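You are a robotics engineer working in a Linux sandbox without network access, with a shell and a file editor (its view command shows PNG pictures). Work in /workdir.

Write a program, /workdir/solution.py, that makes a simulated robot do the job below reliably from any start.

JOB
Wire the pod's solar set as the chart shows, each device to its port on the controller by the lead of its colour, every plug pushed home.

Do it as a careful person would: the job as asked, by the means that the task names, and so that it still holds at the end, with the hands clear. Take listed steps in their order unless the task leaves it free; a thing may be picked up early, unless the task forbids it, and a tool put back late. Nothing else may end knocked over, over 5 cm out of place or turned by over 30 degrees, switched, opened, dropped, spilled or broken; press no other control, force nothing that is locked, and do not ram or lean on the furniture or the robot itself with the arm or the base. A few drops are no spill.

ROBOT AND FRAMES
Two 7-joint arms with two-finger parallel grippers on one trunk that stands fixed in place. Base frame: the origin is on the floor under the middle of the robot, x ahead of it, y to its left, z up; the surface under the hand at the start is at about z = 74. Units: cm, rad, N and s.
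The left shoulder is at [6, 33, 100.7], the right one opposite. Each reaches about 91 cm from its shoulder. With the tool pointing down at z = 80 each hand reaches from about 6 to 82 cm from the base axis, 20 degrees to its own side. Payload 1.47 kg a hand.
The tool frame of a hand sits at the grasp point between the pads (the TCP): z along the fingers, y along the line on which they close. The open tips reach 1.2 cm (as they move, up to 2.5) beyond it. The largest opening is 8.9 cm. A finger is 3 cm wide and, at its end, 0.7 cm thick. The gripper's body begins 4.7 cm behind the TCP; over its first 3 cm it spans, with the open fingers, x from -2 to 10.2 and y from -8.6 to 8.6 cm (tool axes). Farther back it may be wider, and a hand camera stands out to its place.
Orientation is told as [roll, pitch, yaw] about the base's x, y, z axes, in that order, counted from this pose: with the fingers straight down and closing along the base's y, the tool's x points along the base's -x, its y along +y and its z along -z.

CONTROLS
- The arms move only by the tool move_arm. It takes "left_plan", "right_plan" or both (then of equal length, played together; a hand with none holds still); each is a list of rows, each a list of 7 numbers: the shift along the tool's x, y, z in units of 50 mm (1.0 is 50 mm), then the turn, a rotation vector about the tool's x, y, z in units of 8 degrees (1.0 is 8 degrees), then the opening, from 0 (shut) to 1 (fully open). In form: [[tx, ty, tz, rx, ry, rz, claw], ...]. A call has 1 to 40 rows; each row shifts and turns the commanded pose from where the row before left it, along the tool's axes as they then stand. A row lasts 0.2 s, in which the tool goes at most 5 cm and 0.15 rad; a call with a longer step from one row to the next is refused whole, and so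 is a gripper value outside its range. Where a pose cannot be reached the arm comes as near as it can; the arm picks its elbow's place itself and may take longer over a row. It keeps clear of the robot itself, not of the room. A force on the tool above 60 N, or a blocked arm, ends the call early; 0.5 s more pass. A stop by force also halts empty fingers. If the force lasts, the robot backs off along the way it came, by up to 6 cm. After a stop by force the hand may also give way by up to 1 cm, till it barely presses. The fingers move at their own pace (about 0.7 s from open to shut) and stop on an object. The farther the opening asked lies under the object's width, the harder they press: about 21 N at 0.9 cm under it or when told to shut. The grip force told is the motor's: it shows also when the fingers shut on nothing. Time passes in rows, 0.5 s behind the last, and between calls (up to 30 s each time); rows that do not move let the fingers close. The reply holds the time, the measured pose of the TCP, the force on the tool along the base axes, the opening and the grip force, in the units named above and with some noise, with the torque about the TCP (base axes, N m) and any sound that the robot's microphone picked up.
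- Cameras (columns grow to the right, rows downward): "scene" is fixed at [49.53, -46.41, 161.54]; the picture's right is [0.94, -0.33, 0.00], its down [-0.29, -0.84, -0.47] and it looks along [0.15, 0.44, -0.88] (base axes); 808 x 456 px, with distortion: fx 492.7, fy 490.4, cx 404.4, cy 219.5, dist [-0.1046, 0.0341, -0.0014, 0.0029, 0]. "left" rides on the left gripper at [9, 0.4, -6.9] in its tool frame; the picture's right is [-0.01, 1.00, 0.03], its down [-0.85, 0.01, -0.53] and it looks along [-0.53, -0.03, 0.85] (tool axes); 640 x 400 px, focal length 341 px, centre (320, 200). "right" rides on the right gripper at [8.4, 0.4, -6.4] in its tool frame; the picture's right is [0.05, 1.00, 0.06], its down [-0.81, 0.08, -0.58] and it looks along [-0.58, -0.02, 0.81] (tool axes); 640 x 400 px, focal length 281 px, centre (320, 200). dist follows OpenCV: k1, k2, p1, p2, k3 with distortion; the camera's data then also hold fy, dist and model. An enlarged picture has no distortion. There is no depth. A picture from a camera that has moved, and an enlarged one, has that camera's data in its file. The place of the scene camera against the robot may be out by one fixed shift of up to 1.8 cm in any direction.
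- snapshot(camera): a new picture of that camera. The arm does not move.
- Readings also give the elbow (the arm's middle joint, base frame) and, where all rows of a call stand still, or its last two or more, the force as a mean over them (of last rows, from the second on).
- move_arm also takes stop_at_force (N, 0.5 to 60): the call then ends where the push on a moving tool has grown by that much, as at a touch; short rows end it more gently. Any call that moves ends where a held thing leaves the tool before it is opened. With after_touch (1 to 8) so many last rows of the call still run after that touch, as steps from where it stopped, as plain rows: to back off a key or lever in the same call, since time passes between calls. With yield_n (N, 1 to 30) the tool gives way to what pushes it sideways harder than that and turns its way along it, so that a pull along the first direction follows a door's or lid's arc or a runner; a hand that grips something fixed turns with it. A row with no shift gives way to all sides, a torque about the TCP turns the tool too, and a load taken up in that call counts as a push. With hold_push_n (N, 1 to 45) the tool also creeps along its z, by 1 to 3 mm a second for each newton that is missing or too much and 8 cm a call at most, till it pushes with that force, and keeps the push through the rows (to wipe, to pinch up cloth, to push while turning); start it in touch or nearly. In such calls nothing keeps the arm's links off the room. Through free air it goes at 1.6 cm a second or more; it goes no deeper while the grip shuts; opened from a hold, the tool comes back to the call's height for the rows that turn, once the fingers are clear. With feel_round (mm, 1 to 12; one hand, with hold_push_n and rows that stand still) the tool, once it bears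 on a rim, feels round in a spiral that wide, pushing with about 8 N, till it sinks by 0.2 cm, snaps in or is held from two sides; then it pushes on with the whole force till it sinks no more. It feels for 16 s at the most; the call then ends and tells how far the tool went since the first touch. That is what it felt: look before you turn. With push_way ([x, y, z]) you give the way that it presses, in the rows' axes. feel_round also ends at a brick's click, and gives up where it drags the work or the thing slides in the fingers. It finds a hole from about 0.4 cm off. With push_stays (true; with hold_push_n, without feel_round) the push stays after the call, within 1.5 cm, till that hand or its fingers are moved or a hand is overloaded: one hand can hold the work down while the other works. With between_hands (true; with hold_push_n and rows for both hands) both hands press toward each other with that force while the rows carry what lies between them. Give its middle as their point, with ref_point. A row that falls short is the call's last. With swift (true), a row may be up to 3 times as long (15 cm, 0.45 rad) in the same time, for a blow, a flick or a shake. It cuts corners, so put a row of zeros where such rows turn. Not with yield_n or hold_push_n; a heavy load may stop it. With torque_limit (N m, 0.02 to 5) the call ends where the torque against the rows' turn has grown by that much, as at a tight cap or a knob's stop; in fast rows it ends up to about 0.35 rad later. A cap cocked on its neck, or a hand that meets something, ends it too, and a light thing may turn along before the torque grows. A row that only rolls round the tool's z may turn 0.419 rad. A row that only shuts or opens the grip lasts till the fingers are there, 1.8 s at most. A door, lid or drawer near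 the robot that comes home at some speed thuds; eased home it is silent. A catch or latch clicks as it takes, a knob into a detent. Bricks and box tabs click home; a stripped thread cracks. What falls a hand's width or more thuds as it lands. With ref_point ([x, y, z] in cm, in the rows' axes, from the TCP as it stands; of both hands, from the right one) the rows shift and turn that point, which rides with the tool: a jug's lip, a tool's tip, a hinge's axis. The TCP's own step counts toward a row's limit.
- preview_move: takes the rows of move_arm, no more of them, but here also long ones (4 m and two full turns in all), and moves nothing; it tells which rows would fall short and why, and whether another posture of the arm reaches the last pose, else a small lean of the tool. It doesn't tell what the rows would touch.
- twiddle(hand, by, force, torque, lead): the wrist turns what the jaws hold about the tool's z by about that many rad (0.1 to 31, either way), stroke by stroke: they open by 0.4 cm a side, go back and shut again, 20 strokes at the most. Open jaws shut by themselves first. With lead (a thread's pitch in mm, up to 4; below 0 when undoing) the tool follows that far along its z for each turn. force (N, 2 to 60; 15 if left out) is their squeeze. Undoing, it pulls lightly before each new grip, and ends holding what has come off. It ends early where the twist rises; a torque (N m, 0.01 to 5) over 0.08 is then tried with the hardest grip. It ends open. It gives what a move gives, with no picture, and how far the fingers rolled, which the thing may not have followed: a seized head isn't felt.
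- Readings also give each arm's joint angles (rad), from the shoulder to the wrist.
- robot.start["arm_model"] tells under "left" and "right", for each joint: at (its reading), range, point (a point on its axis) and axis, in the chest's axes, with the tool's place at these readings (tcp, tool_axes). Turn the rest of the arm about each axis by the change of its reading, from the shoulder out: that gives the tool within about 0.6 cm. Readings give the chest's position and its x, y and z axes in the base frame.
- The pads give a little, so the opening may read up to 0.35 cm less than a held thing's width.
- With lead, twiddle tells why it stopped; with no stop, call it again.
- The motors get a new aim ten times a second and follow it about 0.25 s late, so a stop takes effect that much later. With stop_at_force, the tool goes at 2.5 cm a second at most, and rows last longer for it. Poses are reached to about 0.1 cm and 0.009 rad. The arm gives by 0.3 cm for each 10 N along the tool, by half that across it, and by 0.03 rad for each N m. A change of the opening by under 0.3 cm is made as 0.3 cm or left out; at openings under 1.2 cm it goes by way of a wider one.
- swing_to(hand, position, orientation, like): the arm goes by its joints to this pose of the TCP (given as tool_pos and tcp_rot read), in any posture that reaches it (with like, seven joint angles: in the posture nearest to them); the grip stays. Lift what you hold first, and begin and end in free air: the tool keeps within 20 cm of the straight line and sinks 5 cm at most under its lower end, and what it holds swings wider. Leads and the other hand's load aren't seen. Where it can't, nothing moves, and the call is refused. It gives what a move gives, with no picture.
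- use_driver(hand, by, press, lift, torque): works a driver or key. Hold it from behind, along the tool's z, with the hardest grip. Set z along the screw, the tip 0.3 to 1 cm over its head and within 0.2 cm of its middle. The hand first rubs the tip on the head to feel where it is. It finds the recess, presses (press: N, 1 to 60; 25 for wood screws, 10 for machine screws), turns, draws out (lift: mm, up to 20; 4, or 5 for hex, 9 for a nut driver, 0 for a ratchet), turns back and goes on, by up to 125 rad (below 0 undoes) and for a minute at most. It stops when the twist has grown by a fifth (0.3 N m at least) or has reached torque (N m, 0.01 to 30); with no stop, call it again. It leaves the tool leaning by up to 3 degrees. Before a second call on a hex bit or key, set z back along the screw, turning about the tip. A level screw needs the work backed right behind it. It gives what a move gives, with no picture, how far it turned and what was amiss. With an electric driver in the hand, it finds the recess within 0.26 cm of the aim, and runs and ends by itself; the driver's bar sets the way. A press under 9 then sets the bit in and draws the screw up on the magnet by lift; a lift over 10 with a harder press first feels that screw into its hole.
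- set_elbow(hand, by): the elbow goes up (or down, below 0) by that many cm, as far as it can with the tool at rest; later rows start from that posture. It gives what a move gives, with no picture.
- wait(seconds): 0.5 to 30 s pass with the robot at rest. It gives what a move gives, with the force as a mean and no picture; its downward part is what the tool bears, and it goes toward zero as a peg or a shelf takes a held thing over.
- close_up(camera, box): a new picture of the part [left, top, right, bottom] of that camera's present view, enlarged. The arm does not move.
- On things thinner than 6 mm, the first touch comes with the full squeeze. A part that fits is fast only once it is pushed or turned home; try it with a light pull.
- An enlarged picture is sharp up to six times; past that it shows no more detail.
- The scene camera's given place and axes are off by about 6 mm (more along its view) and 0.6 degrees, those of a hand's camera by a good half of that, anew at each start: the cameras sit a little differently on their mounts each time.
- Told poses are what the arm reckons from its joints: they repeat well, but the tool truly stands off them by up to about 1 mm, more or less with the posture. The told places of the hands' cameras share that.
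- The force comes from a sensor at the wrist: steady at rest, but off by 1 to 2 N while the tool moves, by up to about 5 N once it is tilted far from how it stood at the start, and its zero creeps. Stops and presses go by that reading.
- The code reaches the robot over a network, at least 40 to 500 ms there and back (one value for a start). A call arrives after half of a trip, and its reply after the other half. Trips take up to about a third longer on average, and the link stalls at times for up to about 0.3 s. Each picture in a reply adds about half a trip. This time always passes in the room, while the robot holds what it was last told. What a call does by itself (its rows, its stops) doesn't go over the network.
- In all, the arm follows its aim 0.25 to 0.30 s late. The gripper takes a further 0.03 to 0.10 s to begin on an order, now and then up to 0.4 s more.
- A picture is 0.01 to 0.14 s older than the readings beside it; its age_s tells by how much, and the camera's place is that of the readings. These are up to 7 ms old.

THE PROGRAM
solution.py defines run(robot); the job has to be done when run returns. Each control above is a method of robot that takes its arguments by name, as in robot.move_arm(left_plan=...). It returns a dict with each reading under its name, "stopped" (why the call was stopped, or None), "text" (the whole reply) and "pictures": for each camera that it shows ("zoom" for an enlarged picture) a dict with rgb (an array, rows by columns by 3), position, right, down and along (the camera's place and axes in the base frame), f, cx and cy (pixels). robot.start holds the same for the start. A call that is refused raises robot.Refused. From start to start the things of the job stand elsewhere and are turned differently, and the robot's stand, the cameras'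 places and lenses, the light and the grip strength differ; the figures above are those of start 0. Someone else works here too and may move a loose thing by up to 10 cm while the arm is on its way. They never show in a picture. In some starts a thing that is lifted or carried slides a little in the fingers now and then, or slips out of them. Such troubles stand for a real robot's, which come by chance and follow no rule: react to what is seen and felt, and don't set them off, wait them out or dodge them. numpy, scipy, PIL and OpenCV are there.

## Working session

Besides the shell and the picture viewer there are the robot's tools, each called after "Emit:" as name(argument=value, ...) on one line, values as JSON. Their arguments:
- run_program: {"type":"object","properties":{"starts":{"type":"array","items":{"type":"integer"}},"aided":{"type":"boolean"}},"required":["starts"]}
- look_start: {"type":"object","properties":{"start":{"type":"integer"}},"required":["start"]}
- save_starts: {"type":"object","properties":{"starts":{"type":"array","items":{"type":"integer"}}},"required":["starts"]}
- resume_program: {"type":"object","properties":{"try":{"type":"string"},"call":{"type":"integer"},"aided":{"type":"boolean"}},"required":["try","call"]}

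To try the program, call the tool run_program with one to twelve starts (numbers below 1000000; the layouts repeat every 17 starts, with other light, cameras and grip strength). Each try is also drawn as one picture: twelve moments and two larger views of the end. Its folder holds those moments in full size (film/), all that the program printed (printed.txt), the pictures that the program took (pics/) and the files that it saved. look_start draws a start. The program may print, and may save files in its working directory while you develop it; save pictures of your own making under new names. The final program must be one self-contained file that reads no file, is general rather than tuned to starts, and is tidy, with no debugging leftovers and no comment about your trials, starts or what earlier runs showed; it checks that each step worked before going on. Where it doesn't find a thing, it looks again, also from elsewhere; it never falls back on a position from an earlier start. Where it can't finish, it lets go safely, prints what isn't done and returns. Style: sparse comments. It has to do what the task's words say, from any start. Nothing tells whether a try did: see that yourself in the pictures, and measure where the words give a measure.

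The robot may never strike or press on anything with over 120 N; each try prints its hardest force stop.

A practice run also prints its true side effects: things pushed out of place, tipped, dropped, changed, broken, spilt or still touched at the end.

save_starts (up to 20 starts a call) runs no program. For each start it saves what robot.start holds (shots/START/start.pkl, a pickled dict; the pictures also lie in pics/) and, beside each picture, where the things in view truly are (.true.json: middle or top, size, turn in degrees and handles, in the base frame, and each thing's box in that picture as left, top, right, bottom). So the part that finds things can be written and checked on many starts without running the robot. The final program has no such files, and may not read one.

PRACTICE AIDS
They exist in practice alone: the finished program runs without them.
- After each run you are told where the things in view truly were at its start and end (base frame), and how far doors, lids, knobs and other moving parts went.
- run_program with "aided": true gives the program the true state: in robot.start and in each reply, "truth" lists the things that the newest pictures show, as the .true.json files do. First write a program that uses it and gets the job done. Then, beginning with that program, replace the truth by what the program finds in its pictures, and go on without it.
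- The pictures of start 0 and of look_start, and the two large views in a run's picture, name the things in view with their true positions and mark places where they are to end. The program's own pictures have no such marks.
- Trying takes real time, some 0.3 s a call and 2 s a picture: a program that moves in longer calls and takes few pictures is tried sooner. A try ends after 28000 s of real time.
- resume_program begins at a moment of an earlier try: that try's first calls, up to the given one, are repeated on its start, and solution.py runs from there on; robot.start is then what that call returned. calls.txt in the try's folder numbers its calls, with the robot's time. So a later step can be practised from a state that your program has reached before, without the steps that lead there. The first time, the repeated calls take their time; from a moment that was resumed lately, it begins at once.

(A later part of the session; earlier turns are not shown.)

```bash
cd /workdir && cat src/d_survey.py src/e_plug.py
```

```text
# Sockets 0 to 4 are the ports; the devices' follow, at about these distances to the left of port 3.
DEVICE_PLACES = (36, 20.5, -17.5, -27.2, -37)
# The set's parts come a little larger or smaller together; these measures hold at size 1.
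PORT_SPACING, SOCKET_HEIGHT = 4.08, 3.8


def adjust(hands, sightings, sockets):
    """Fits the sockets' places and the errors of both camera mounts to all sightings."""
    def misfit(x):
        fixes, points = dict(zip(hands, x[:12].reshape(2, 6))), x[12:].reshape(-1, 3)
        pixels = [(View(pic, fixes[hand]).project(points[which]) - at).ravel() / 0.3 for hand, pic, which, at in sightings]
        level = (points[:, 2] - points[:5, 2].mean()) / 0.04
        return np.concatenate([*pixels, x[:12] / np.tile([0.35] * 3 + [0.007] * 3, 2), level, (points - sockets).ravel() / 5])

    x = least_squares(misfit, np.r_[hands[0].fix, hands[1].fix, sockets.ravel()], loss="soft_l1", x_scale="jac", max_nfev=30).x
    hands[0].fix, hands[1].fix = x[:6], x[6:12]
    return x[12:].reshape(-1, 3)


class Board:
    def __init__(self, sockets):
        self.sockets = sockets
        self.centre = sockets[2]
        self.turn = bearing(sockets[0] - sockets[4]) - np.pi / 2
        self.ahead, self.left = heading(self.turn), heading(self.turn + np.pi / 2)
        self.size = np.linalg.norm(sockets[0] - sockets[4]) / 4 / PORT_SPACING
        self.table = sockets[:, 2].mean() - SOCKET_HEIGHT * self.size

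    def point(self, front, left, height):
        return np.r_[(self.centre - front * self.ahead + left * self.left)[:2], self.table + height]

    def front_of(self, points):
        return (self.centre - points) @ self.ahead

    def left_of(self, points):
        return (points - self.centre) @ self.left


def locate_sockets(hands, views, sockets):
    for reach in (1.8, 3.0, 0.5):
        sightings = []
        for hand, pic in views:
            view = View(pic, hand.fix)
            holes = {k: find_hole(view, guess, min(reach, 1.8) if k < 5 else reach)
                     for k, guess in enumerate(sockets) if view.sees(guess, 8)}
            which = [k for k in holes if holes[k] is not None]
            if which:
                sightings.append((hand, pic, which, view.project([holes[k] for k in which])))
        sockets = adjust(hands, sightings, sockets)
        if len(sockets) == 5:
            sockets = np.r_[sockets, sockets[2] + np.outer(DEVICE_PLACES, Board(sockets).left)]
    counts = np.bincount(np.concatenate([s[2] for s in sightings]), minlength=len(sockets))
    DBG.say("sockets", counts, sockets.T, hands[0].fix, hands[1].fix); DBG.sight = sightings  #DBG
    if counts.min() == 0:
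        raise Setback("a socket isn't in sight")
    return Board(sockets)


def park(hand, board=None):
    """Takes the hand out of the other's way, to where its camera overlooks its half of the table."""
    x, y = (42, 0) if board is None else (np.clip(board.centre[0] - 29, 38, 44), board.centre[1] / 2)
    place = np.array([x, y + 27 * hand.side, 107.0])
    if np.linalg.norm(hand.pos - place) > 1 or abs(hand.angles[0]) > 0.1:
        hand.travel(place, attitude(0, 0.7), 0 if hand.pos[2] > 96 else 1)


def survey(hands):
    """Finds the ten sockets from many sides, which also tells how the cameras truly sit."""
    for hand in hands:
        park(hand)
    board, views = None, []
    for hand in hands:
        for x, y, tilt in ((57, 3, 0.6), (52, 12, 0.55), (55, -4, 0.9), (62, 8, 0.4)):
            hand.swing(np.array([x, y * hand.side, 102.0]), attitude(0.15 * hand.side, tilt))
            views.append((hand, hand.look("board").pic))
            ports = find_ports(View(views[-1][1]), 74 + SOCKET_HEIGHT)
            if board is None and ports is not None:
                board = Board(ports)
            if board:
                break
        else:
            raise Setback("the controller isn't in sight")
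        for out, turn, tilt, distance in ((0, 0.2, 1.2, 24), (26, 0.65, 1.2, 24), (28, 0.5, 0.7, 28),
                                          (16, 1.2, 0.25, 27), (14, 0, 0.35, 27), (16, -1.2, 0.25, 27)):
            R = attitude(turn * hand.side, tilt)
            for front in (0, 3, 6, 9):
                pos = hand.facing(board.point(front, out * hand.side, SOCKET_HEIGHT), R, distance)
                if hand.posture(pos, R) is not None:
                    hand.swing(pos, R)
                    views.append((hand, hand.look("board").pic))
                    break
        park(hand)
    return locate_sockets(hands, views, board.sockets)


# Each lead's hue and how far off it may be, in degrees, and its least saturation.
COLOURS = {"red": (-2, 19, 0.54), "yellow": (53, 22, 0.4), "green": (130, 40, 0.22), "blue": (216, 24, 0.35),
           "purple": (274, 36, 0.26)}
# A plug: its body's radius and half length, the lengths of its pin and black boot, and the boot's largest radius.
RADIUS, HALF, PIN, BOOT, COLLAR = 0.65, 1.3, 0.9, 0.9, 0.365


def tint(rgb, colour):
    """How much each pixel has that lead's colour, from 0 to 1."""
    image = cv2.GaussianBlur(rgb.astype(np.float32) / 255, (0, 0), 0.7)
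    hue, saturation, value = cv2.split(cv2.cvtColor(image, cv2.COLOR_RGB2HSV))
    middle, spread, least = COLOURS[colour]
    share = np.clip((spread - np.abs((hue - middle + 180) % 360 - 180)) / 6, 0, 1)
    share *= np.clip((saturation - least) / 0.1 + 0.5, 0, 1) * np.clip(saturation * value / 0.03 - 0.7, 0, 1)
    if colour == "yellow":
        # Wood can be as yellow, save in the shade round the lead.
        strength = np.clip(image[..., :2].min(2) - 0.6 * image[..., 2], 0, 1)
        around = cv2.resize(ndimage.median_filter(strength[::16, ::16], 13, mode="mirror"), strength.shape[::-1])
        plain = cv2.resize(ndimage.median_filter(saturation[::16, ::16], 13, mode="mirror"), strength.shape[::-1])
        least = np.interp(plain, [0.45, 0.65], [1.05, 0.8])
        share *= np.clip((strength / (around + 0.01) - least) / 0.4, 0, 1)
    return share


def sample(image, at):
    flat = at.reshape(-1, at.shape[-2], 2).astype(np.float32)
    return cv2.remap(image, flat, None, cv2.INTER_LINEAR, borderMode=cv2.BORDER_REPLICATE).reshape(
        at.shape[:-1] + image.shape[2:])


class Plug:
    """A plug by the middle of its body and the way its pin points."""
    size = 1.0

    def __init__(self, colour, centre, way, score=0.0):
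        self.colour, self.centre, self.way, self.score = colour, centre, unit(way), score

    def along(self, distance):
        return self.centre + self.way * distance * self.size

    def covers(self, points, margin):
        """Which points lie under the level plug, as seen from above."""
        along, across = (np.abs((points - self.centre) @ heading(bearing(self.way) + a)) for a in (0, np.pi / 2))
        body = (along < HALF * self.size + margin) & (across < RADIUS * self.size + margin)
        return body | (along < (HALF + PIN) * self.size + margin) & (across < COLLAR + margin)


def outline_plan():
    """Spots on a plug's edges: place along it, radius, angle from the camera's side, outward along it."""
    body = [(a, RADIUS, s * 90, 0) for a in np.linspace(-1.1, 1.1, 8) for s in (-1, 1)]
    body += [(HALF - 0.015, RADIUS - 0.02, angle, 1) for angle in np.linspace(-60, 60, 9)]
    body += [(0.03 - HALF, RADIUS - 0.03, s * angle, -1) for angle in (50, 60, 70) for s in (-1, 1)]
    boot = [(-HALF - a * BOOT, COLLAR - 0.12 * a, s * 90, 0) for a in (0.2, 0.4, 0.6, 0.8) for s in (-1, 1)]
    boot += [(-HALF, COLLAR, angle, 1) for angle in np.linspace(-50, 50, 7)]
    return np.array(body + boot).T, np.arange(len(body + boot)) >= len(body)


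OUTLINE, ON_BOOT = outline_plan()


def outline(view, centre, way, grow):
    """The edges of plugs in the picture, moved outward by each of grow (cm)."""
    along, radius, angle, end = OUTLINE
    to_eye = view.eye - centre
    ahead = np.sum(to_eye * way, -1, keepdims=True)
    near = to_eye - ahead * way
    near /= np.linalg.norm(near, axis=-1, keepdims=True)
    facing = end * (ahead - along) > 0
    up = np.cos(np.radians(angle)) * np.where(facing, np.where(ON_BOOT, RADIUS / COLLAR, -1), 1)
    out = up[..., None] * near[..., None, :] + np.sin(np.radians(angle))[:, None] * np.cross(way, near)[..., None, :]
    points = centre[..., None, :] + Plug.size * (along[:, None] * way[..., None, :] + radius[:, None] * out)
    out = np.where((facing & ON_BOOT)[..., None], 0, out) + end[:, None] * way[..., None, :]
    at = view.project(points)
    normal = view.project(points + 0.01 * out) - at
    normal *= view.f / np.abs(to_eye @ view.axes[2])[..., None, None] / (np.linalg.norm(normal, axis=-1, keepdims=True) + 1e-9)
    return at + np.multiply.outer(grow, normal)


class Sighting:
    """A picture made ready for finding plugs of one colour."""

    def __init__(self, view, colour, shaded=False):
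        self.view, self.colour, self.shaded = view, colour, shaded
        self.tint = tint(view.rgb, colour)
        self.tones = np.log(cv2.GaussianBlur(view.rgb.astype(np.float32), (0, 0), 0.8) + 30)
        self.dark = -self.tones.max(2)

    def contrast(self, inner, outer):
        coloured = sample(self.tint, inner)
        darker = np.clip(1.3 * (sample(self.dark, inner) - sample(self.dark, outer)), -1, 1)
        body = np.maximum(coloured, darker) if self.shaded else coloured
        body = body - sample(self.tint, outer)
        if self.shaded:
            body = np.where(OUTLINE[3] > 0, body + np.minimum(darker, 0), body)
        return np.where(ON_BOOT, np.minimum(darker, 1 - 1.3 * coloured), body)

    def search(self, centres, ways, slack=0.22):
        """The plug that fits best of all these places and directions."""
        centres, ways = np.repeat(centres, len(ways), 0), np.tile(ways, (len(centres), 1))
        contrast = self.contrast(*outline(self.view, centres, ways, [-slack, slack]))
        body, boot = contrast[:, ~ON_BOOT].mean(1), contrast[:, ON_BOOT].mean(1)
        beyond = sample(self.tint, self.view.project(centres[:, None] + ways[:, None] * np.c_[[-2.9, -2.6, 2.6, 2.9]]))
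        scores = 0.35 * body + 0.15 * boot + 0.4 * np.minimum(body, boot) + beyond @ [0.05, 0.05, -0.05, -0.05]
        best = scores.argmax()
        return Plug(self.colour, centres[best], ways[best], scores[best])

    def lying_near(self, centre, reach):
        """The best plug that lies level within reach of centre."""
        steps = np.arange(-reach, reach + 0.01, 0.3)
        turns = np.arange(0, 2 * np.pi, np.pi / 10)
        for _ in range(2):
            plug = self.search(centre + [(x, y, 0) for x in steps for y in steps], [heading(a) for a in turns])
            centre, steps, turns = plug.centre, np.linspace(-0.2, 0.2, 5), bearing(plug.way) + np.linspace(-0.24, 0.24, 7)
        return plug

    def lying(self, grid):
        """Plugs that lie level on the grid, the clearest first."""
        flat, seen = self.view.flatten(grid, self.tint)
        bulk = cv2.GaussianBlur(flat, (0, 0), 0.55 * grid.scale) - cv2.GaussianBlur(flat, (0, 0), 1.6 * grid.scale)
        spots = peaks(bulk * seen, 0.18, int(1.5 * grid.scale))[:8]
        return distinct([self.lying_near(grid.point(c, r), 0.6) for _, c, r in spots])

    def edges(self, centre, way, reach):
        """Where the picture shows the plug's edges: pixels, outward normals in cm per pixel, and weights."""
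        offsets = np.arange(-reach - 0.08, reach + 0.085, 0.01)
        lines = outline(self.view, centre, way, offsets)
        tones = sample(self.tones, lines)
        tones -= 0.6 * tones.mean(-1, keepdims=True)
        step = np.linalg.norm(tones[10:-6] - tones[6:-10], axis=-1)
        strength = step * np.clip(self.contrast(lines[:-16], lines[16:]) + 0.3, 0, 0.7)
        best = (strength * (1 - 0.6 * (offsets[8:-8, None] / reach) ** 2)).argmax(0)
        spots = np.arange(len(best))
        normals = (lines[1] - lines[0]) / 0.01
        return lines[best + 8, spots], normals / np.sum(normals ** 2, 1, keepdims=True), np.clip(strength[best, spots] / 0.04, 0, 1)

    def refine(self, plug, expected):
        """Fits the plug's outline to the picture; expected(centre, way) tells how unlikely a pose is.

        The result's score is the share of the outline that was found."""
        def gaps(x):
            return np.sum((outline(self.view, x[:3], unit(x[3:]), 0.0) - at) * normals, 1)

        def misfit(x):
            off = gaps(x) / 0.025
            return np.r_[weights * off / np.sqrt(1 + np.abs(off) + off ** 2 / 9), expected(x[:3], unit(x[3:])),
                         np.linalg.norm(x[3:]) - 1]

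        x = np.r_[plug.centre, plug.way]
        for reach in (0.25, 0.16, 0.1):
            at, normals, weights = self.edges(x[:3], unit(x[3:]), reach)
            x = least_squares(misfit, x, max_nfev=10).x
        return Plug(self.colour, x[:3], x[3:], np.mean(weights * (np.abs(gaps(x)) < 0.05)))


def distinct(plugs):
    kept = []
    for plug in sorted(plugs, key=lambda p: -p.score):
        if all(np.linalg.norm(plug.centre - other.centre) > 1.2 for other in kept):
            kept.append(plug)
    return kept


def rise(way):
    """How much higher than a level plug's middle is that of one which rests on its rim or pin."""
    dip = -way[2]
    return Plug.size * (max(RADIUS * np.sqrt(1 - dip ** 2) + HALF * abs(dip), 0.25 + (HALF + PIN - 0.25) * dip) - RADIUS)


def lying_plug(view, colour, near, reach):
    """The plug that rests on the table within reach of near, which is as high as a level plug's middle; or None."""
    sighting, fits = Sighting(view, colour), []
    for rough in sighting.lying(Grid(near, reach, reach, 4))[:2]:
        for turn, dip in ((0, 0), (np.pi, 0), (0, 0.25), (0, 0.55)):
            ways = [unit(heading(bearing(rough.way) + turn + a) - dip * UP) for a in np.linspace(-0.6, 0.6, 13)]
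            centre = view.on_level(view.project(rough.centre), near[2] + rise(ways[0]))
            start = sighting.search(centre + [(x, y, 0) for x, y in product((-0.15, 0, 0.15), repeat=2)], ways)
            fit = sighting.refine(start, lambda centre, way: [(centre[2] - near[2] - rise(way)) / 0.1, way[2] / 0.1])
            fit.score = (fit.score + start.score) / 2 - 0.08 * abs(fit.way[2])
            fits.append(fit)
    return max(fits, key=lambda plug: plug.score, default=None)


def held_plug(view, guess, across):
    """The plug between the fingers, which close along across."""
    sighting, ray = Sighting(view, guess.colour, shaded=True), unit(guess.centre - view.eye)
    slides = [a * np.cross(ray, across) + b * across for a in np.linspace(-0.9, 0.9, 25) for b in (-0.15, 0, 0.15)]
    rough = sighting.search(guess.centre + slides, [spin(across * a) @ guess.way for a in np.linspace(-0.3, 0.3, 13)], 0.15)
    return sighting.refine(rough, lambda centre, way: np.r_[(centre - guess.centre) @ ray / 0.02, way @ across / 0.05])


def standing_plug(view, colour, socket):
    """The plug that stands in a socket."""
    sighting = Sighting(view, colour)
    sideways = unit(np.cross(socket - view.eye, UP))
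    places = [(HALF * Plug.size + a) * UP + b * sideways for a in np.linspace(-0.3, 1, 14) for b in np.linspace(-0.3, 0.3, 5)]
    rough = sighting.search(socket + places, [unit(a * sideways - UP) for a in (-0.1, 0, 0.1)], 0.15)

    def expected(centre, way):
        off = centre + way * (socket[2] - centre[2]) / way[2] - socket
        return np.r_[off @ np.cross(sideways, UP) / 0.01, off @ sideways / 0.15, way[:2] / 0.05]

    return sighting.refine(rough, expected)
```

```bash
cd /workdir && cat src/g_moves.py src/dbg.py
```

```text
# A plug is taken from above with the fingers leaning toward its pin. With the pin turned down, the hand then
# reaches in from the front, just clear of the table.
LEAN = np.radians(15)
TIP = 2.46
CORNER = np.array([-1.5, 0, TIP])
PIN_IN_HAND = np.array([-2.55, 0, 3.04])
OPEN = 2.1
CABLE = 0.45
# From this height of the hand, a lead hangs clear of the table.
HANGING = 53
# With one end plugged in, the other lies at ease this far from the socket.
TRAILING = 37
BOX_FRONT, PLATE_FRONT, PLATE_HEIGHT = 2.25, 3.2, 0.8


def level(v):
    return unit(v * [1, 1, 0])


def grasp_pose(board, plug):
    way = level(plug.way)
    R = attitude(bearing(-way), -LEAN)
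    corner = plug.along(HALF) - 0.22 * way
    corner[2] = board.table + 3 * np.sin(LEAN)
    return corner - R @ CORNER, R


def can_stoop(hand, pos, R):
    return all(hand.posture(pos + height * UP, R) is not None for height in (0, 11))


def stage(pos, R):
    """Where the hand waits in front of a socket that it serves from that pose."""
    return pos - 10 * level(R[:, 2]) + 5 * UP, R


def stand_off(pos, R):
    return pos - 6 * R[:, 2] - 0.8 * UP, R


def socket_pose(hand, board, k):
    """The pose that puts a held pin on the socket's mouth, turned outward till the wrist is at ease; or None."""
    for out in np.radians(np.arange(0, 46, 5)):
        R = attitude(board.turn + out * hand.side, np.pi / 2 - LEAN)
        pos = board.sockets[k] - R @ PIN_IN_HAND
        postures = hand.posture(pos - UP, R), hand.posture(*stage(pos, R))
        if all(q is not None and q[4] > -2.6 and q[6] < 2.88 for q in postures):
            return pos, R
    return None


class Clutter:
    """How high things lie round a plug."""

    def __init__(self, board, views, plug, grid):
        self.board, self.grid = board, grid
        points = grid.points()
        self.heights, self.others = np.zeros(grid.shape, np.float32), np.zeros(grid.shape, bool)
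        self.seen = np.any([view.sees(points) for view in views], 0)
        for view in views:
            for colour in COLOURS:
                sighting = Sighting(view, colour)
                flat, seen = view.flatten(grid, sighting.tint)
                lead = seen & (flat > (0.8 if colour == "yellow" else 0.4))
                if colour == plug.colour:
                    lead &= ~plug.covers(points, 0.25)
                else:
                    self.others |= lead
                self.heights[lead & (self.heights == 0)] = CABLE
                for other in sighting.lying(grid):
                    if other.score > 0.55 and np.linalg.norm(other.centre - plug.centre) > 0.9:
                        self.heights[other.covers(points, 0.05)] = 2 * RADIUS
                        self.others |= other.covers(points, 0.4)
        self.heights[board.front_of(points) < PLATE_FRONT] = PLATE_HEIGHT

    def under_fingers(self, pos, R, opening):
        """How far things would reach up into the fingertips at that pose, spot by spot."""
        spots = [(x, side * (opening / 2 + y), TIP) for x in np.linspace(-1.6, 1.6, 17)
                 for y in np.linspace(-0.15, 0.85, 6) for side in (-1, 1)]
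        spots = pos + spots @ R.T
        heights = sample(self.heights, self.grid.cell(spots))
        return np.clip(heights + self.board.table - spots[:, 2], 0, None)


def touch_down(hand, pos, R, force=3):
    """Lowers the hand to pos or till it touches; tells how far above pos it ended."""
    stopped = hand.move((pos, R), step=0.1, stop_at_force=force)
    above = hand.pos[2] - pos[2]
    if stopped:
        hand.move((hand.pos + 0.08 * UP, R))
    return above


def in_hand(hand, plug):
    return Plug(plug.colour, hand.R.T @ (plug.centre - hand.pos) * [1, 0, 1], hand.R.T @ plug.way * [1, 0, 1])


def grasp(hand, board, plug):
    """Takes the plug for plugging in, and tells how it lies in the hand's frame."""
    pos, R = grasp_pose(board, plug)
    hand.opening = OPEN
    hand.go((pos + 6 * UP, R), (pos + 1.6 * UP, R), step=2)
    above = touch_down(hand, pos - 0.5 * UP, R) - 0.5
    DBG.say("TOUCH", above)  #DBG
    if above > 0.3:
        raise Setback("something lies under the fingers")
    hand.grip(0)
    if abs(hand.width - 2 * RADIUS * Plug.size) > 0.15:
        hand.grip(OPEN)
        raise Setback("the fingers didn't close on the plug alone")
    return in_hand(hand, plug)


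def pinches(hand, board, plug, clutter):
    """Ways to pinch a plug from above, the freest first, each as a pose and an opening."""
    way, options = level(plug.way), []
    along = np.sign(way @ board.left) * board.left
    cramped = board.front_of(plug.centre) < 5.5
    for shift in (0, -1, 1, -1.8, 1.8, -3, 3):
        opening, choices = 1.85 * Plug.size if abs(shift) < 2.5 else 1.3, []
        for direction, roll, back in product([way, along][:1 + int(cramped and way @ along > 0.9)], (0, 0.15, 0.3), (1, -1)):
            R = spin(-roll * (direction @ board.left) * direction) @ attitude(bearing(-back * direction), 0)
            tips = np.r_[plug.centre[:2], board.table + RADIUS * Plug.size] + shift * direction + 0.3 * R[:, 2]
            corners = tips + [(x, y * (opening / 2 + 0.7), 0) for x in (-1.5, 1.5) for y in (-1, 1)] @ R.T
            squeeze = max(0, BOX_FRONT * board.size - board.front_of(corners).min())
            pos = tips - squeeze * board.ahead - TIP * R[:, 2]
            blocked = np.sort(clutter.under_fingers(pos, R, opening))[-3]
            cost = 6 * blocked ** 2 + 2 * squeeze + 0.2 * abs(shift) + 0.5 * (back < 0) + 3 * (1 - direction @ way)
            choices.append((cost + abs(roll - 0.25 * cramped), pos, R, opening))
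        choices.sort(key=lambda choice: choice[0])
        options += islice((choice for choice in choices if can_stoop(hand, *choice[1:3])), 1)
    return [option[1:] for option in sorted(options, key=lambda option: option[0])]


def pinch(hand, board, pos, R, opening):
    hand.opening = opening
    away = -board.ahead * np.clip(0.4 * (5.8 - board.front_of(pos + TIP * R[:, 2])), 0, 0.8)
    if np.linalg.norm(turn_vector(hand.R.T @ R)) > 1:
        hand.travel(pos + 11 * UP, R)
    hand.go((pos + away + 6 * UP, R), (pos + away + 1.7 * UP, R), (pos + 1.4 * UP, R), step=1.5)
    hand.move((pos, R), step=0.15, stop_at_force=7)
    DBG.say("PINCH", hand.pos - pos, away); hand.look("pinch")  #DBG
    hand.grip(0)
    if hand.width < 0.3:
        raise Setback("the fingers closed on nothing")


def lay_down(hand, pos, R):
    hand.move((pos + 1.2 * UP, R), step=2)
    touch_down(hand, pos, R)
    hand.grip(OPEN + 0.3)
    hand.move((pos + 11 * UP, R))


def hoist(hand, board, spot, socket):
    """Lifts the whole lead clear of the others, and starts to lay it out from spot toward socket."""
    R, top = attitude(0, 0.8), board.table + HANGING
    above = np.array([np.clip(hand.pos[0], 46, 54), hand.side * np.clip(hand.side * hand.pos[1], -6, 30), top])
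    over = np.array([np.clip(spot[0] - 5, 42, 56), hand.side * np.clip(hand.side * spot[1], -7, 30), top])
    hand.glide(above, R)
    DBG.picture(None, View(hand.robot.snapshot(camera="scene")["pictures"]["scene"]), "hoist")  #DBG
    hand.go((over, R), step=2, settle=2)
    DBG.picture(None, View(hand.robot.snapshot(camera="scene")["pictures"]["scene"]), "over")  #DBG
    hand.go((over - 8 * UP, R), (over - 24 * UP + 10 * level(socket - spot), R), step=2)


def covered(view, plug, socket, R):
    """Whether a cable shows on the socket, in the gap between the fingers that hold plug above it."""
    middle = view.on_level(view.project(plug.centre), socket[2])
    middle = socket + R[:, 1] * ((middle - socket) @ R[:, 1]) + CABLE / 2 * UP
    for colour in COLOURS:
        aheads = np.linspace(-0.6, 0.2 if colour == plug.colour else 0.6, 9)
        spots = middle + [a * level(R[:, 2]) + b * R[:, 1] for a in aheads for b in (-0.3, 0, 0.3)]
        if sample(tint(view.rgb, colour), view.project(spots)).sum() > 1.5:
            return True
    return False


def sweep(hand, pos, R, stroke):
    """Pushes a cable off the socket with the pin, which is at its mouth at the pose pos."""
    low = pos + 0.17 * UP
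    start = low - 1.8 * unit(stroke)
    hand.go((start + 2 * UP, R), (start, R), (low + stroke, R), (low, R), step=0.6)


def press(hand, R, unloaded, limit):
    """Pushes straight down till the plug snaps in and is borne firmly; tells whether it snapped."""
    start, snaps = hand.pos, hand.snaps
    # The arm gives forward under the load, so the aim goes back as it goes down.
    down = -UP - 0.35 * level(R[:, 2])
    for _ in range(14):
        snapped = hand.snaps > snaps
        sideways = (start - hand.pos) * [1, 1, 0]
        stopped = hand.move((hand.aim[0] + sideways + 0.4 * down, R @ hand.R.T @ hand.aim[1]), step=0.15, settle=2)
        DBG.say("   PRESS", hand.pos - start, hand.force - unloaded)  #DBG
        load = (hand.force - unloaded)[2]
        if stopped or (snapped and load > 10) or (load > limit and hand.snaps == snaps) or start[2] - hand.pos[2] > 1.3:
            break
    hand.move((hand.pos, hand.R), step=0.5, settle=2)


def enter(hand, pos, R):
    """Lowers the pin from the socket's mouth and pushes it on; tells whether it found the hole."""
    hand.go((pos + UP, R), (pos + 0.4 * UP, R), step=0.5, settle=3)
    unloaded = hand.force
    hand.go((pos + (pos - hand.pos) * [1, 1, 0] - 0.4 * UP, R), step=0.15, settle=2)
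    DBG.say("   CONTACT", hand.pos - pos, hand.force - unloaded)  #DBG
    if pos[2] - hand.pos[2] < 0.02 * (hand.force - unloaded)[2]:
        return False
    hand.go((hand.aim[0] + (hand.force - unloaded) * [0.04, 0.04, 0] - 0.15 * UP, R), settle=2)
    DBG.say("   EASED", hand.pos - pos, hand.force - unloaded)  #DBG
    press(hand, R, unloaded, 17)
    return True


def press_on_shoulder(hand, socket, plug, R):
    """Shuts the fingers round the boot of a plug that stands proud, and pushes on its body."""
    pos = plug.along(-HALF) + 0.3 * UP - R @ [-1.5, 0, 1.8]
    hand.opening = OPEN
    hand.go((pos - 4 * level(R[:, 2]), R), (pos, R), step=1.5)
    hand.grip(0)
    unloaded = hand.force
    hand.go((pos + (socket - plug.along(-HALF)) * [1, 1, 0], R))
    press(hand, R, unloaded, 42)


def pull_out(hand, plug, R):
    """Draws a plug from its socket, and tells how it lies in the hand's frame."""
    pos = plug.along(HALF + PIN) - R @ PIN_IN_HAND + 0.3 * UP + 0.25 * level(R[:, 2])
    hand.opening = OPEN + 0.2
    hand.go((pos - 3 * R[:, 2], R), (pos, R), step=1.5)
    hand.grip(0)
    gripped = in_hand(hand, plug)
    hand.go((pos + 2 * UP + 0.5 * level(R[:, 2]), R), (pos + 3.5 * UP, R), step=0.3)
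    return gripped


def let_go(hand, pos, R):
    """Leaves the plug in its socket and backs off to where the camera sees it."""
    hand.grip(OPEN + 0.2)
    hand.move((hand.aim[0] - 2 * R[:, 2], R), stand_off(pos, R), step=1.5)
import pickle, time, atexit, os
np.set_printoptions(precision=2, suppress=True, linewidth=220)
class DBG:
    n = 0; calls = 0; truth = None; t = 0; colour = None
    @staticmethod
    def first(): return pickle.load(open('/workdir/shots/0/start.pkl', 'rb'))
    @staticmethod
    def say(*a):
        with open('log.txt', 'a') as f: print('[%d]' % DBG.calls, *a, file=f)
    @staticmethod
    def reply(h, r, tag):
        DBG.say(tag, h.name[0].upper(), h.pos, np.degrees(h.angles).round(1), 'F', h.force, 'w', h.width, r[h.name + '_grasp_force'], 't', r['time_s'], 'q', h.joints)
        for l in r['text'].split('\n'):
            if not l.startswith(('left_', 'right_', 'time_s', 'chest')) and 'joints allow' not in l and 'so far' not in l: DBG.say('     >', l)
        if DBG.colour and h.opening == 0: DBG.plug(h, DBG.colour)
    @staticmethod
    def picture(h, view, tag, **more):
        name = 'p%04d_%s_%s' % (DBG.calls, h.name if h else 'scene', tag)
        d = {k: v for k, v in view.pic.items() if k != 'rgb'}
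        if h: d.update(fix=h.fix, tool=(h.pos, h.R), width=h.width, cam=h.name)
        d.update(truth=DBG.truth, **more)
        cv2.imwrite(name + '.png', view.rgb[..., ::-1]); pickle.dump(d, open(name + '.pkl', 'wb'))
    @staticmethod
    def scene(robot, point, radius, tag):
        if not hasattr(DBG, 'sc'): DBG.sc = View(robot.snapshot(camera='scene')['pictures']['scene'])
        view = DBG.sc
        share = np.clip(2 * radius * view.f / ((point - view.eye) @ view.axes[2]) / view.size[1], 1 / 7, 0.9)
        corner = np.clip(view.project(point) - share * view.size / 2, 0, (1 - share) * view.size)
        DBG.picture(None, View(robot.close_up(camera='scene', box=[int(v) for v in (*corner, *(corner + share * view.size))])['pictures']['zoom']), tag)
    @staticmethod
    def plug(h, colour):
        T = [t for t in DBG.truth or [] if t['name'] == colour + ' plug']
        if T:
            t = min(T, key=lambda t: np.linalg.norm(h.pos - t['centre']))
            DBG.say('   TRUE', t['centre'], 'tilt', t['tilt'], t['foot_top_z'], 'in tool', h.R.T @ (t['centre'] - h.pos))
class Counted:
    def __init__(s, r): s.r = r; s.start = r.start; s.Refused = r.Refused; DBG.truth = r.start.get('truth')
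    def __getattr__(s, k):
        def f(**kw):
            DBG.calls += 1
            r = getattr(s.r, k)(**kw); DBG.truth = r.get('truth') or DBG.truth
            return r
        return f
```

```bash
cd /workdir && cat src/w_job.py
```

```text
WIRING = {"red": (6, 0), "yellow": (5, 1), "blue": (8, 2), "green": (9, 3), "purple": (7, 4)}


class Job:
    def __init__(self, robot):
        self.hands = [Hand(robot, name) for name in SIDE]
        self.board, self.wiring, self.home, self.overviews = None, {}, set(), []

    def work(self):
        for hand in self.hands:
            hand.grip(OPEN)
        self.board = survey(self.hands)
        pickle.dump(self.board.sockets, open("sockets.pkl", "wb"))  #DBG
        Plug.size = self.board.size
        self.wiring = WIRING
        spans = {colour: np.ptp(self.board.left_of(self.board.sockets[list(ends)])) for colour, ends in self.wiring.items()}
        # A short run leaves a big loop that gets in the way, so those come last.
        for colour in sorted(spans, key=lambda colour: spans[colour] if spans[colour] > 20 else 100 - spans[colour]):
            self.wire(colour)

    def wire(self, colour):
        ends, troubles = self.wiring[colour], 0
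        for _ in range(9):
            open_ends = [k for k in ends if k not in self.home]
            if not open_ends:
                return
            try:
                plugs = self.loose_plugs(colour, len(open_ends))
                if len(open_ends) == 1 and (not plugs or troubles > 3):
                    troubles = 0
                    self.lay_anew(colour, self.other_end(colour, open_ends[0]))
                else:
                    self.connect(*self.next_end(plugs, open_ends, troubles), troubles)
                troubles = 0
            except Setback as setback:
                print(colour, str(setback)[:60]); DBG.say("SETBACK", setback); DBG.scene(self.hands[0].robot, self.board.point(12, 0, 5), 32, "setback")  #DBG
                troubles += 1
            self.clear_hands()

    def other_end(self, colour, k):
        return sum(self.wiring[colour]) - k

    def table_grid(self):
        return Grid(self.board.point(20, 0, RADIUS * Plug.size), 56, 17.5, 4, self.board.turn)

    def loose_plugs(self, colour, wanted):
        """The plugs of that colour on the table, seen from the parked hands and, if need be, from elsewhere."""
        self.clear_hands()
        self.overviews = [hand.look("park") for hand in self.hands]
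        found = self.examine(colour, zip(self.hands, self.overviews), wanted, [])
        for front, out, turn, tilt in ((20, 8, 0, 0.55), (13, 30, 0.3, 0.45), (24, 16, -0.5, 0.25)):
            for hand in self.hands:
                pose = self.board.point(front, out * hand.side, 30), attitude(turn * hand.side, tilt)
                if sum(plug.score > 0.68 for plug in found) < wanted and hand.posture(*pose) is not None:
                    hand.swing(*pose)
                    found = self.examine(colour, [(hand, hand.look("more"))], wanted, found)
                    park(hand, self.board)
        return [plug for plug in found if plug.score > 0.55][:wanted]

    def examine(self, colour, views, wanted, found):
        hints = [(plug, hand) for hand, view in views for plug in Sighting(view, colour).lying(self.table_grid())]
        for hint, hand in sorted(hints, key=lambda pair: -pair[0].score)[:5]:
            sure = [plug for plug in found if plug.score > 0.68]
            if len(sure) < wanted and hint.score > 0.3 and all(np.linalg.norm(p.centre - hint.centre) > 2.5 for p in sure):
                plug = lying_plug(hand.zoom(hint.centre, 4.5, "z" + colour), colour, hint.centre, 3)
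                DBG.say("HINT", colour, hint.centre, "%.2f" % hint.score, plug and "%.2f" % plug.score)  #DBG
                found = distinct(found + [plug]) if plug else found
        return found

    def next_end(self, plugs, ends, troubles):
        """A plug and the socket on its side: the device's first, unless that plug is hard to take."""
        board = self.board
        if not plugs:
            raise Setback("no loose plug is in sight")
        if len(ends) == 1:
            return plugs[0], ends[0]
        outward = board.sockets[ends[0]] - board.sockets[ends[1]]
        if len(plugs) == 1:
            return plugs[0], ends[int((plugs[0].centre - board.centre) @ outward < 0)]
        plugs = sorted(plugs, key=lambda plug: -plug.centre @ outward)
        cramped = board.front_of(plugs[0].centre) < 5 < board.front_of(plugs[1].centre)
        first = (int(cramped) + troubles // 2) % 2
        return plugs[first], ends[first]

    def hand_for(self, k, plug=None):
        """The hand that can best serve socket k and take the plug there, or None."""
        options = []
        for hand in self.hands:
            pose, socket = socket_pose(hand, self.board, k), self.board.sockets[k]
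            across = -hand.side * (np.array([(plug.centre if plug else socket)[1], socket[1]]) - self.board.centre[1] / 2)
            if pose and across.max() < 16 and (not plug or can_stoop(hand, *grasp_pose(self.board, plug))):
                options.append((across.sum() + 60 * abs(bearing(pose[1][:, 2]) - self.board.turn), hand))
        return min(options, key=lambda option: option[0], default=(0, None))[1]

    def look_closely(self, hand, plug):
        """Brings the hand over the plug and finds it anew, with what lies round it."""
        colour = plug.colour
        for _ in range(2):
            pos, R = grasp_pose(self.board, plug)
            for R in (R, attitude(bearing(plug.way), -LEAN), attitude(0, 0)):
                if hand.posture(pos + 11 * UP, R) is not None:
                    break
            hand.travel(pos + 11 * UP, R, 1)
            near = np.r_[plug.centre[:2], self.board.table + RADIUS * Plug.size]
            view = hand.zoom(near, 4.2, "pre" + colour)
            plug = lying_plug(view, colour, near, 3)
            if plug and plug.score > 0.55:
                DBG.say("CLOSE", colour, plug.centre, plug.way, "%.2f" % plug.score, "front %.1f" % self.board.front_of(plug.centre)); DBG.plug(hand, colour)  #DBG
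                return plug, Clutter(self.board, [view], plug, Grid(np.r_[plug.centre[:2], near[2]], 6, 6, 8))
            hints = Sighting(hand.look("wide"), colour).lying(Grid(near, 12, 12, 4))
            if not hints or hints[0].score < 0.45:
                break
            plug = hints[0]
        raise Setback("the plug isn't where it was")

    def connect(self, plug, k, troubles):
        board = self.board
        for tugs in range(4):
            chosen = self.hand_for(k, plug)
            hand = chosen or self.hands[int(plug.centre[1] < board.centre[1] / 2)]
            park(self.hands[hand is self.hands[0]], board)
            plug, clutter = self.look_closely(hand, plug)
            pos, R = grasp_pose(board, plug)
            crowded = np.sum(clutter.under_fingers(pos + 0.1 * UP, R, OPEN) > 0.08) > 2
            outlying = abs(board.left_of(plug.along(10))) > 46
            DBG.say("PLAN", hand.name, k, "unchosen" * (not chosen), "crowded" * bool(crowded), "outlying" * bool(outlying), troubles)  #DBG
            if chosen and can_stoop(hand, pos, R) and not outlying and (tugs > 1 or not crowded) and (tugs or troubles % 3 < 2):
                gripped = grasp(hand, board, plug)
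                lifted = pos + 10 * UP - board.ahead * max(0, 13 - board.front_of(pos))
                DBG.plug(hand, plug.colour); DBG.colour = plug.colour  #DBG
                hand.go((pos + 4 * UP, R), (lifted, R), step=1.5)
                return self.carry(hand, gripped, k, (lifted - 10 * UP, R))
            plug = self.tug(hand, plug, clutter, k, chosen is None, troubles)
        raise Setback("the plug won't lie where it can be taken")

    def room(self, plug):
        """The table's points, and a function that tells how far points are from the other leads."""
        grid = self.table_grid()
        clutter = Clutter(self.board, self.overviews, plug, grid)
        room = (ndimage.distance_transform_edt(~clutter.others & clutter.seen) / grid.scale).astype(np.float32)
        return grid.points(), lambda points: sample(room, grid.cell(points))

    def free_spot(self, plug, way, k, hand_over):
        board, (points, room) = self.board, self.room(plug)
        moved = np.linalg.norm(points - plug.centre, axis=2)
        front = board.front_of(points)
        cost = 0.07 * moved - 0.03 * (points - plug.centre) @ level(plug.way)
        cost -= np.minimum(np.min([room(points + a * way) for a in (-1.5, 0, 1.5)], 0), 3)
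        excesses = [8 - front, front - 23, np.abs(board.left_of(points + 10 * way)) - 42, 2.5 - moved]
        other = self.other_end(plug.colour, k)
        if other in self.home:
            excesses.append(np.linalg.norm(points - board.sockets[other], axis=2) - TRAILING)
        if hand_over:
            excesses.append((np.abs(board.left_of(points) - board.left_of(board.sockets[k]) / 2) - 15) / 3)
        cost += np.clip(excesses, 0, None).sum(0)
        return points[np.unravel_index(cost.argmin(), cost.shape)]

    def landing_spot(self, colour, k):
        """Where the loose end is to lie once the other one is in socket k."""
        board, socket = self.board, self.board.sockets[k]
        points, room = self.room(Plug(colour, socket, -UP))
        front, away = board.front_of(points), np.linalg.norm(points - socket, axis=2)
        cost = 0.3 * np.abs(away - TRAILING) + 0.08 * np.abs(board.left_of(points))
        cost += np.clip([12 - front, front - 24], 0, None).sum(0)
        cost -= np.mean([np.minimum(room(points + a * (points - socket)), 4) for a in (-0.1, 0, 0.1)], 0)
        return points[np.unravel_index(cost.argmin(), cost.shape)]

    def tug(self, hand, plug, clutter, k, hand_over, troubles):
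        """Moves a plug that can't be taken as it lies to a free spot."""
        board = self.board
        options = pinches(hand, board, plug, clutter)[:4]
        if not options:
            raise Setback("the plug is out of reach")
        pos, R, opening = options[troubles % len(options)]
        turn = 0.0
        if plug.way @ board.ahead > 0.7:
            turn = 0.7 * wrap(bearing(np.sign(plug.way @ board.left) * board.left) - bearing(plug.way))
        swivel = spin(turn * UP)
        spot = self.free_spot(plug, swivel @ level(plug.way), k, hand_over)
        DBG.say("TUG", R.T @ (plug.centre - pos), "%.1f roll %.2f" % (opening, R[2, 1]), spot - plug.centre)  #DBG
        pinch(hand, board, pos, R, opening)
        end = np.r_[(spot + swivel @ (pos - plug.centre))[:2], hand.pos[2]]
        hand.go((hand.aim[0] + 3 * UP, R), (end + 3 * UP, swivel @ R), step=1.5)
        lay_down(hand, end, swivel @ R)
        return Plug(plug.colour, spot, swivel @ level(plug.way))

    def carry(self, hand, gripped, k, resting):
        """Takes a gripped plug to socket k and plugs it in, or else lays it down at the pose resting."""
        board, colour = self.board, gripped.colour
        waiting = stage(*socket_pose(hand, board, k))
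        if self.other_end(colour, k) not in self.home:
            spot = self.landing_spot(colour, k)
            DBG.say("LAND", spot)  #DBG
            hoist(hand, board, spot, board.sockets[k])
        hand.travel(*waiting)
        if not self.plug_in(hand, gripped, k):
            hand.go((hand.aim[0] + 2 * UP, waiting[1]), waiting, step=1.5)
            hand.travel(resting[0] + 10 * UP, resting[1])
            lay_down(hand, *resting)
            raise Setback("the plug wouldn't go in")
        DBG.colour = None; DBG.say("DONE", colour, k); DBG.scene(hand.robot, board.point(12, 0, 5), 32, "done")  #DBG

    def line_up(self, hand, gripped, k):
        """Where the hand has the pin at the mouth of socket k, with that cleared; None if the plug sits badly."""
        socket = self.board.sockets[k]
        pos, R = socket_pose(hand, self.board, k)
        for stroke in (2.4, -3.2, None):
            hand.go((pos + 2 * UP, R), step=1.5, settle=2)
            guess = Plug(gripped.colour, hand.pos + hand.R @ gripped.centre, hand.R @ gripped.way)
            view = hand.zoom(guess.along(0.6), 2.4, "held" + guess.colour)
            plug, hole = held_plug(view, guess, hand.R[:, 1]), find_hole(view, socket, 0.4, 0.5)
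            DBG.say("HELD %.2f" % plug.score, gripped.centre, hand.R.T @ (plug.centre - guess.centre), hand.R.T @ (plug.way + UP), "hole", hole if hole is None else hole - socket); DBG.plug(hand, plug.colour)  #DBG
            if plug.score < 0.5 or np.linalg.norm(plug.centre - guess.centre) > 0.4 or plug.way[2] > -0.98:
                return None
            mouth = (socket if hole is None else hole) - R @ hand.R.T @ (plug.along(HALF + PIN) - hand.pos)
            if stroke is None or not covered(view, plug, socket, R):
                return mouth
            DBG.say("SWEEP", stroke)  #DBG
            sweep(hand, mouth, R, stroke * self.board.ahead)

    def standing(self, hand, colour, k):
        """The plug in socket k, and how far its body stands above the socket."""
        socket = self.board.sockets[k]
        plug = standing_plug(hand.zoom(socket + 1.5 * UP, 3, "out" + colour), colour, socket)
        DBG.say("STAND %d %.2f gap %.2f" % (k, plug.score, plug.along(HALF)[2] - socket[2]), plug.way); DBG.plug(hand, colour)  #DBG
        return plug, plug.along(HALF)[2] - socket[2]

    def plug_in(self, hand, gripped, k):
        """Tells whether the plug went home; if not, it is still in the hand."""
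        pos, R = socket_pose(hand, self.board, k)
        for ahead in (0, 0.25, -0.25):
            mouth, snaps = self.line_up(hand, gripped, k), hand.snaps
            if mouth is None:
                break
            if not enter(hand, mouth + ahead * level(R[:, 2]), R):
                continue
            for pushed in (False, True):
                let_go(hand, pos, R)
                plug, gap = self.standing(hand, gripped.colour, k)
                if (gap < 0.25 or plug.score < 0.7) if hand.snaps > snaps else (pushed and gap < 0 and plug.score > 0.7):
                    self.home.add(k)
                    return True
                if plug.score < 0.5:
                    raise Setback("the plug fell over")
                if not pushed:
                    press_on_shoulder(hand, self.board.sockets[k], plug, R)
            gripped = pull_out(hand, plug, R)
        return False

    def lay_anew(self, colour, k):
        """Gets a stray end back onto the table by lifting the lead at its other end, which is in socket k."""
        board, hand = self.board, self.hand_for(k)
        pos, R = socket_pose(hand, board, k)
        hand.travel(*stage(pos, R))
        hand.go(stand_off(pos, R))
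        plug, _ = self.standing(hand, colour, k)
        DBG.say("ANEW"); DBG.colour = colour  #DBG
        if plug.score < 0.5:
            return self.home.discard(k)
        gripped = pull_out(hand, plug, R)
        self.home.discard(k)
        resting = Plug(colour, board.point(14, 0.8 * board.left_of(pos), RADIUS), hand.side * board.left)
        self.carry(hand, gripped, k, grasp_pose(board, resting))

    def clear_hands(self):
        for hand in self.hands:
            if hand.opening < OPEN:
                hand.grip(OPEN)
            if self.board and hand.pos[2] < self.board.table + 13:
                back = max(0, (15 if hand.angles[1] > 1 else 7) - self.board.front_of(hand.pos))
                way = level(hand.R[:, 2]) if hand.angles[1] > 1 else self.board.ahead
                hand.move((np.r_[(hand.pos - back * way)[:2], self.board.table + 13.5], hand.aim[1]))
            park(hand, self.board)


def run(robot):
    robot = Counted(robot)  #DBG
    job = Job(robot)
    try:  #DBG
        job.work()
    except Exception:  #DBG
        import traceback; DBG.say(traceback.format_exc()); print("CRASH", traceback.format_exc()[-200:]); return  #DBG
    print(sorted(job.home))
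    DBG.scene(robot, job.board.point(5, 0, 5), 30, "end")  #DBG
    for hand in job.hands:  #DBG
        for out, ks in ((4, (0, 1, 2) if hand.side > 0 else (3, 4)), (24, (5, 6) if hand.side > 0 else (7, 8, 9))):  #DBG
            try: hand.travel(job.board.point(13, out * hand.side, 13), attitude(0.015 * out * hand.side, 0.85))  #DBG
            except Setback: continue  #DBG
            for k in ks: job.standing(hand, [c for c in WIRING if k in WIRING[c]][0], k)  #DBG
        park(hand, job.board)  #DBG
```

```bash
cd /workdir && cp -r src src_015 && cat sm seg pp && ls runs | tail -12 && grep -hE "CONTACT|EASED|PRESS|snap|STAND|HELD" runs/015_start37/log.txt | head -90
```

```text
#!/bin/bash
# sm RUN [from to]: short story of a run
awk -v a=${2:-0} -v b=${3:-9999} '{n=substr($1,2)+0; if(n>=a && n<=b) print}' runs/$1/log.txt | grep -E "${K:-CLOSE|PLAN|TUG|PINCH|HELD|CONTACT|STAND|DONE|SETBACK|SWEEP|ANEW|LAND|heard|left the}" | sed 's/  */ /g; s/\[ /[/g' | cut -c1-120
#!/bin/bash
# seg RUN from to
awk -v a=$2 -v b=$3 '{n=substr($1,2)+0; if(n>=a && n<=b) print}' runs/$1/log.txt | sed 's/ t [0-9.]* q.*//' | cut -c1-200
#!/bin/bash
# pp RUN cols scale n1 n2 ... -> v/a.png
D=runs/$1; C=$2; S=$3; shift 3; F=""
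for n in "$@"; do F="$F $(ls $D/p$(printf %04d $n)_*.png)"; done
python3 mont.py v/a.png $C $S $F
013_start42
013_start47
014_start34
014_start36
015_start34
015_start36
015_start37
015_start38
015_start43
015_start44
015_start47
015_start49
[59] HELD 0.96 [-0.33  0.    2.45] [-0.    0.03  0.01] [-0.01  0.02 -0.02] hole [-0.05 -0.02  0.  ]
[61]    CONTACT [ 0.01 -0.06 -0.26] [-0.6 -2.5  2.8]
[62]    EASED [ 0.   -0.07 -0.31] [ 0.2 -1.8  3.4]
[63]    PRESS [-0.02 -0.04 -0.1 ] [ 0.4 -1.7  6.4]
[64]    PRESS [ 0.    0.   -0.18] [-0.7 -2.9 11.1]
[65]    PRESS [ 0.01 -0.02 -0.26] [-0.6 -3.1 15.3]
[66]    PRESS [-0.01 -0.03 -0.32] [-0.5 -4.3 18.6]
[70] STAND 2 1.00 gap 0.27 [-0.03 -0.01 -1.  ]
[74]    PRESS [-0.04 -0.02  0.  ] [ 0.5 -1.9  4.2]
[75]    PRESS [-0.05  0.04 -0.01] [-0.8 -2.6  9.3]
[76]    PRESS [-0.02  0.09  0.01] [-1.5 -2.5 15. ]
[77]    PRESS [-0.01  0.13 -0.01] [-1.2 -2.1 18.8]
[78]      > heard: snap
[78]    PRESS [-0.04  0.13 -0.4 ] [ 2.4 -0.2 17.4]
[79]    PRESS [-0.02  0.11 -0.42] [ 1.3 -0.1 22.2]
[83] STAND 2 1.00 gap -0.16 [-0.02 -0.05 -1.  ]
[116] HELD 0.91 [-0.39 -0.    2.48] [-0.13  0.03 -0.14] [0.06 0.03 0.17] hole [-0.05 -0.03  0.  ]
[118]    CONTACT [ 0.12 -0.08 -0.39] [ 1.  -1.4  0.6]
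[119]    EASED [ 0.11 -0.11 -0.44] [-0.2 -0.7  2. ]
[120]    PRESS [-0.03  0.03 -0.17] [ 0.3 -1.7  5.8]
[121]    PRESS [-0.03  0.01 -0.21] [-1.1 -2.3 10.8]
[122]    PRESS [-0.02  0.   -0.22] [-1.6 -1.9 16.3]
[123]    PRESS [-0.01 -0.01 -0.22] [-3.6 -2.6 22.3]
[127] STAND 8 0.96 gap 0.36 [ 0.12 -0.02 -0.99]
[131]    PRESS [ 0.06 -0.01 -0.05] [-4.8 -0.4  7.8]
[132]    PRESS [ 0.08 -0.04 -0.1 ] [-3.9 -1.7 11.7]
[133]    PRESS [ 0.07 -0.01 -0.15] [-2.  -1.6 15.6]
[134]    PRESS [ 0.12  0.01 -0.21] [-1.9 -2.7 19.7]
[135]    PRESS [ 0.08  0.01 -0.22] [-0.8 -2.6 23.5]
[136]    PRESS [ 0.04  0.02 -0.24] [ 0.4 -2.9 28.2]
[137]    PRESS [ 0.05  0.05 -0.4 ] [ 1.6 -2.  30.9]
[138]    PRESS [ 0.03  0.05 -0.4 ] [ 2.6 -2.6 35.2]
[139]    PRESS [ 0.02  0.05 -0.42] [ 2.2 -2.5 40.3]
[140]    PRESS [ 0.02  0.05 -0.42] [ 1.7 -2.2 45.3]
[144] STAND 8 0.98 gap 0.07 [ 0.03 -0.02 -1.  ]
[149] HELD 0.85 [-0.85 -0.    2.2 ] [-0.02 -0.   -0.02] [0.02 0.02 0.05] hole None
[152] HELD 0.83 [-0.85 -0.    2.2 ] [-0.03  0.03 -0.03] [0.01 0.03 0.05] hole None
[155] HELD 0.89 [-0.85 -0.    2.2 ] [-0.05  0.02 -0.06] [0.02 0.03 0.05] hole None
[157]    CONTACT [-0.01 -0.04 -0.27] [-1.1 -0.1  2.7]
[158]    EASED [-0.02 -0.04 -0.28] [-2.7 -0.3  5.8]
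[159]    PRESS [-0.02  0.02 -0.02] [-4.9 -0.8 11.7]
[160]    PRESS [0. 0. 0.] [-4.4 -1.3 16.2]
[161]    PRESS [0. 0. 0.] [-5.3 -1.4 22. ]
[165] STAND 8 0.34 gap 0.55 [ 0.1  -0.14 -0.99]
[194] STAND 2 1.00 gap -0.17 [-0.03 -0.01 -1.  ]
[206] HELD 0.91 [-0.71 -0.    2.37] [-0.02  0.04 -0.02] [-0.    0.02 -0.02] hole None
[209] HELD 0.96 [-0.71 -0.    2.37] [-0.    0.04 -0.  ] [-0.    0.02 -0.02] hole None
[212] HELD 0.91 [-0.71 -0.    2.37] [-0.02  0.   -0.02] [-0.    0.03 -0.02] hole None
[214]    CONTACT [-0.02 -0.12 -0.27] [-1.3 -2.   0.8]
[215]    EASED [-0.03 -0.14 -0.34] [-1.  -1.3  2.8]
[216]    PRESS [-0.01  0.02 -0.16] [-1.9 -2.4  6.4]
[217]    PRESS [ 0.    0.01 -0.21] [-1.9 -2.4 10.1]
[218]    PRESS [-0.01  0.   -0.26] [-0.1 -2.6 13.1]
[219]    PRESS [ 0.   -0.01 -0.34] [ 0.2 -2.3 16.3]
[220]    PRESS [-0.03  0.02 -0.41] [ 0.2 -2.8 19.7]
[224] STAND 2 1.00 gap 0.22 [-0.03  0.   -1.  ]
[228]    PRESS [-0.03  0.02  0.  ] [ 0.8 -1.2  4.1]
[229]    PRESS [-0.06  0.04  0.  ] [ 0.3 -1.4  8.9]
[230]    PRESS [-0.01  0.04  0.  ] [-0.3 -1.7 13.6]
[231]    PRESS [ 0.05  0.21 -0.04] [ 0.  -0.9 17.8]
[232]    PRESS [ 0.04  0.13 -0.21] [ 3.6  1.1 18.6]
[233]      > heard: snap
[233]    PRESS [-0.03  0.11 -0.44] [ 4.6  2.4 19.9]
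[234]    PRESS [-0.01  0.12 -0.43] [ 3.3  2.5 25. ]
[238] STAND 2 1.00 gap -0.15 [-0.03 -0.   -1.  ]
[259] HELD 0.96 [-0.33 -0.    2.45] [-0.09  0.02 -0.1 ] [0.04 0.03 0.11] hole [-0.05  0.01  0.  ]
[261]    CONTACT [ 0.06 -0.12 -0.33] [ 0.3 -1.2  0.5]
[262]    EASED [ 0.07 -0.11 -0.41] [-0.3 -0.9  2.8]
[263]    PRESS [-0.02  0.   -0.11] [ 0.  -2.   6.9]
[264]    PRESS [ 0.   -0.01 -0.13] [-0.9 -2.5 11.7]
[265]    PRESS [ 0.    0.02 -0.23] [-2.8 -2.9 17.4]
[269] STAND 8 1.00 gap 0.30 [ 0.07 -0.03 -1.  ]
[273]    PRESS [ 0.    0.03 -0.02] [-3.9  0.2  7.2]
[274]    PRESS [ 0.04  0.05 -0.03] [-4.3  0.1 12.4]
[275]    PRESS [ 0.06  0.03 -0.07] [-2.2 -0.1 14.8]
[276]    PRESS [ 0.05  0.03 -0.12] [-1.5 -0.2 19.6]
[277]    PRESS [ 0.08  0.02 -0.35] [ 2.  -0.5 20.7]
[278]    PRESS [ 0.08  0.04 -0.36] [ 2.2 -0.6 25.2]
[279]      > heard: snap
[279]    PRESS [ 0.05  0.   -0.47] [ 2.  -1.1 28.7]
[280]    PRESS [ 0.05  0.01 -0.48] [ 3.  -1.5 33.5]
[284] STAND 8 0.96 gap -0.06 [ 0.04 -0.02 -1.  ]
[320] HELD 0.98 [-0.36  0.    2.37] [0.04 0.   0.05] [-0.   -0.   -0.01] hole [-0.08 -0.02  0.  ]
[322]    CONTACT [-0.03 -0.04 -0.21] [-1.7  0.4  3.6]
[323]    EASED [-0.04 -0.03 -0.25] [-1.1 -0.1  4.7]
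[324]    PRESS [ 0.04  0.   -0.1 ] [-2.7  0.7  8.9]
[325]    PRESS [ 0.02  0.   -0.2 ] [-2.3  1.1 12.3]
[326]    PRESS [ 0.01 -0.01 -0.28] [-1.4  1.7 15.5]
[327]    PRESS [ 0.   -0.01 -0.35] [-1.6  2.3 19.6]
[331] STAND 5 0.98 gap 0.17 [-0.04 -0.   -1.  ]
```

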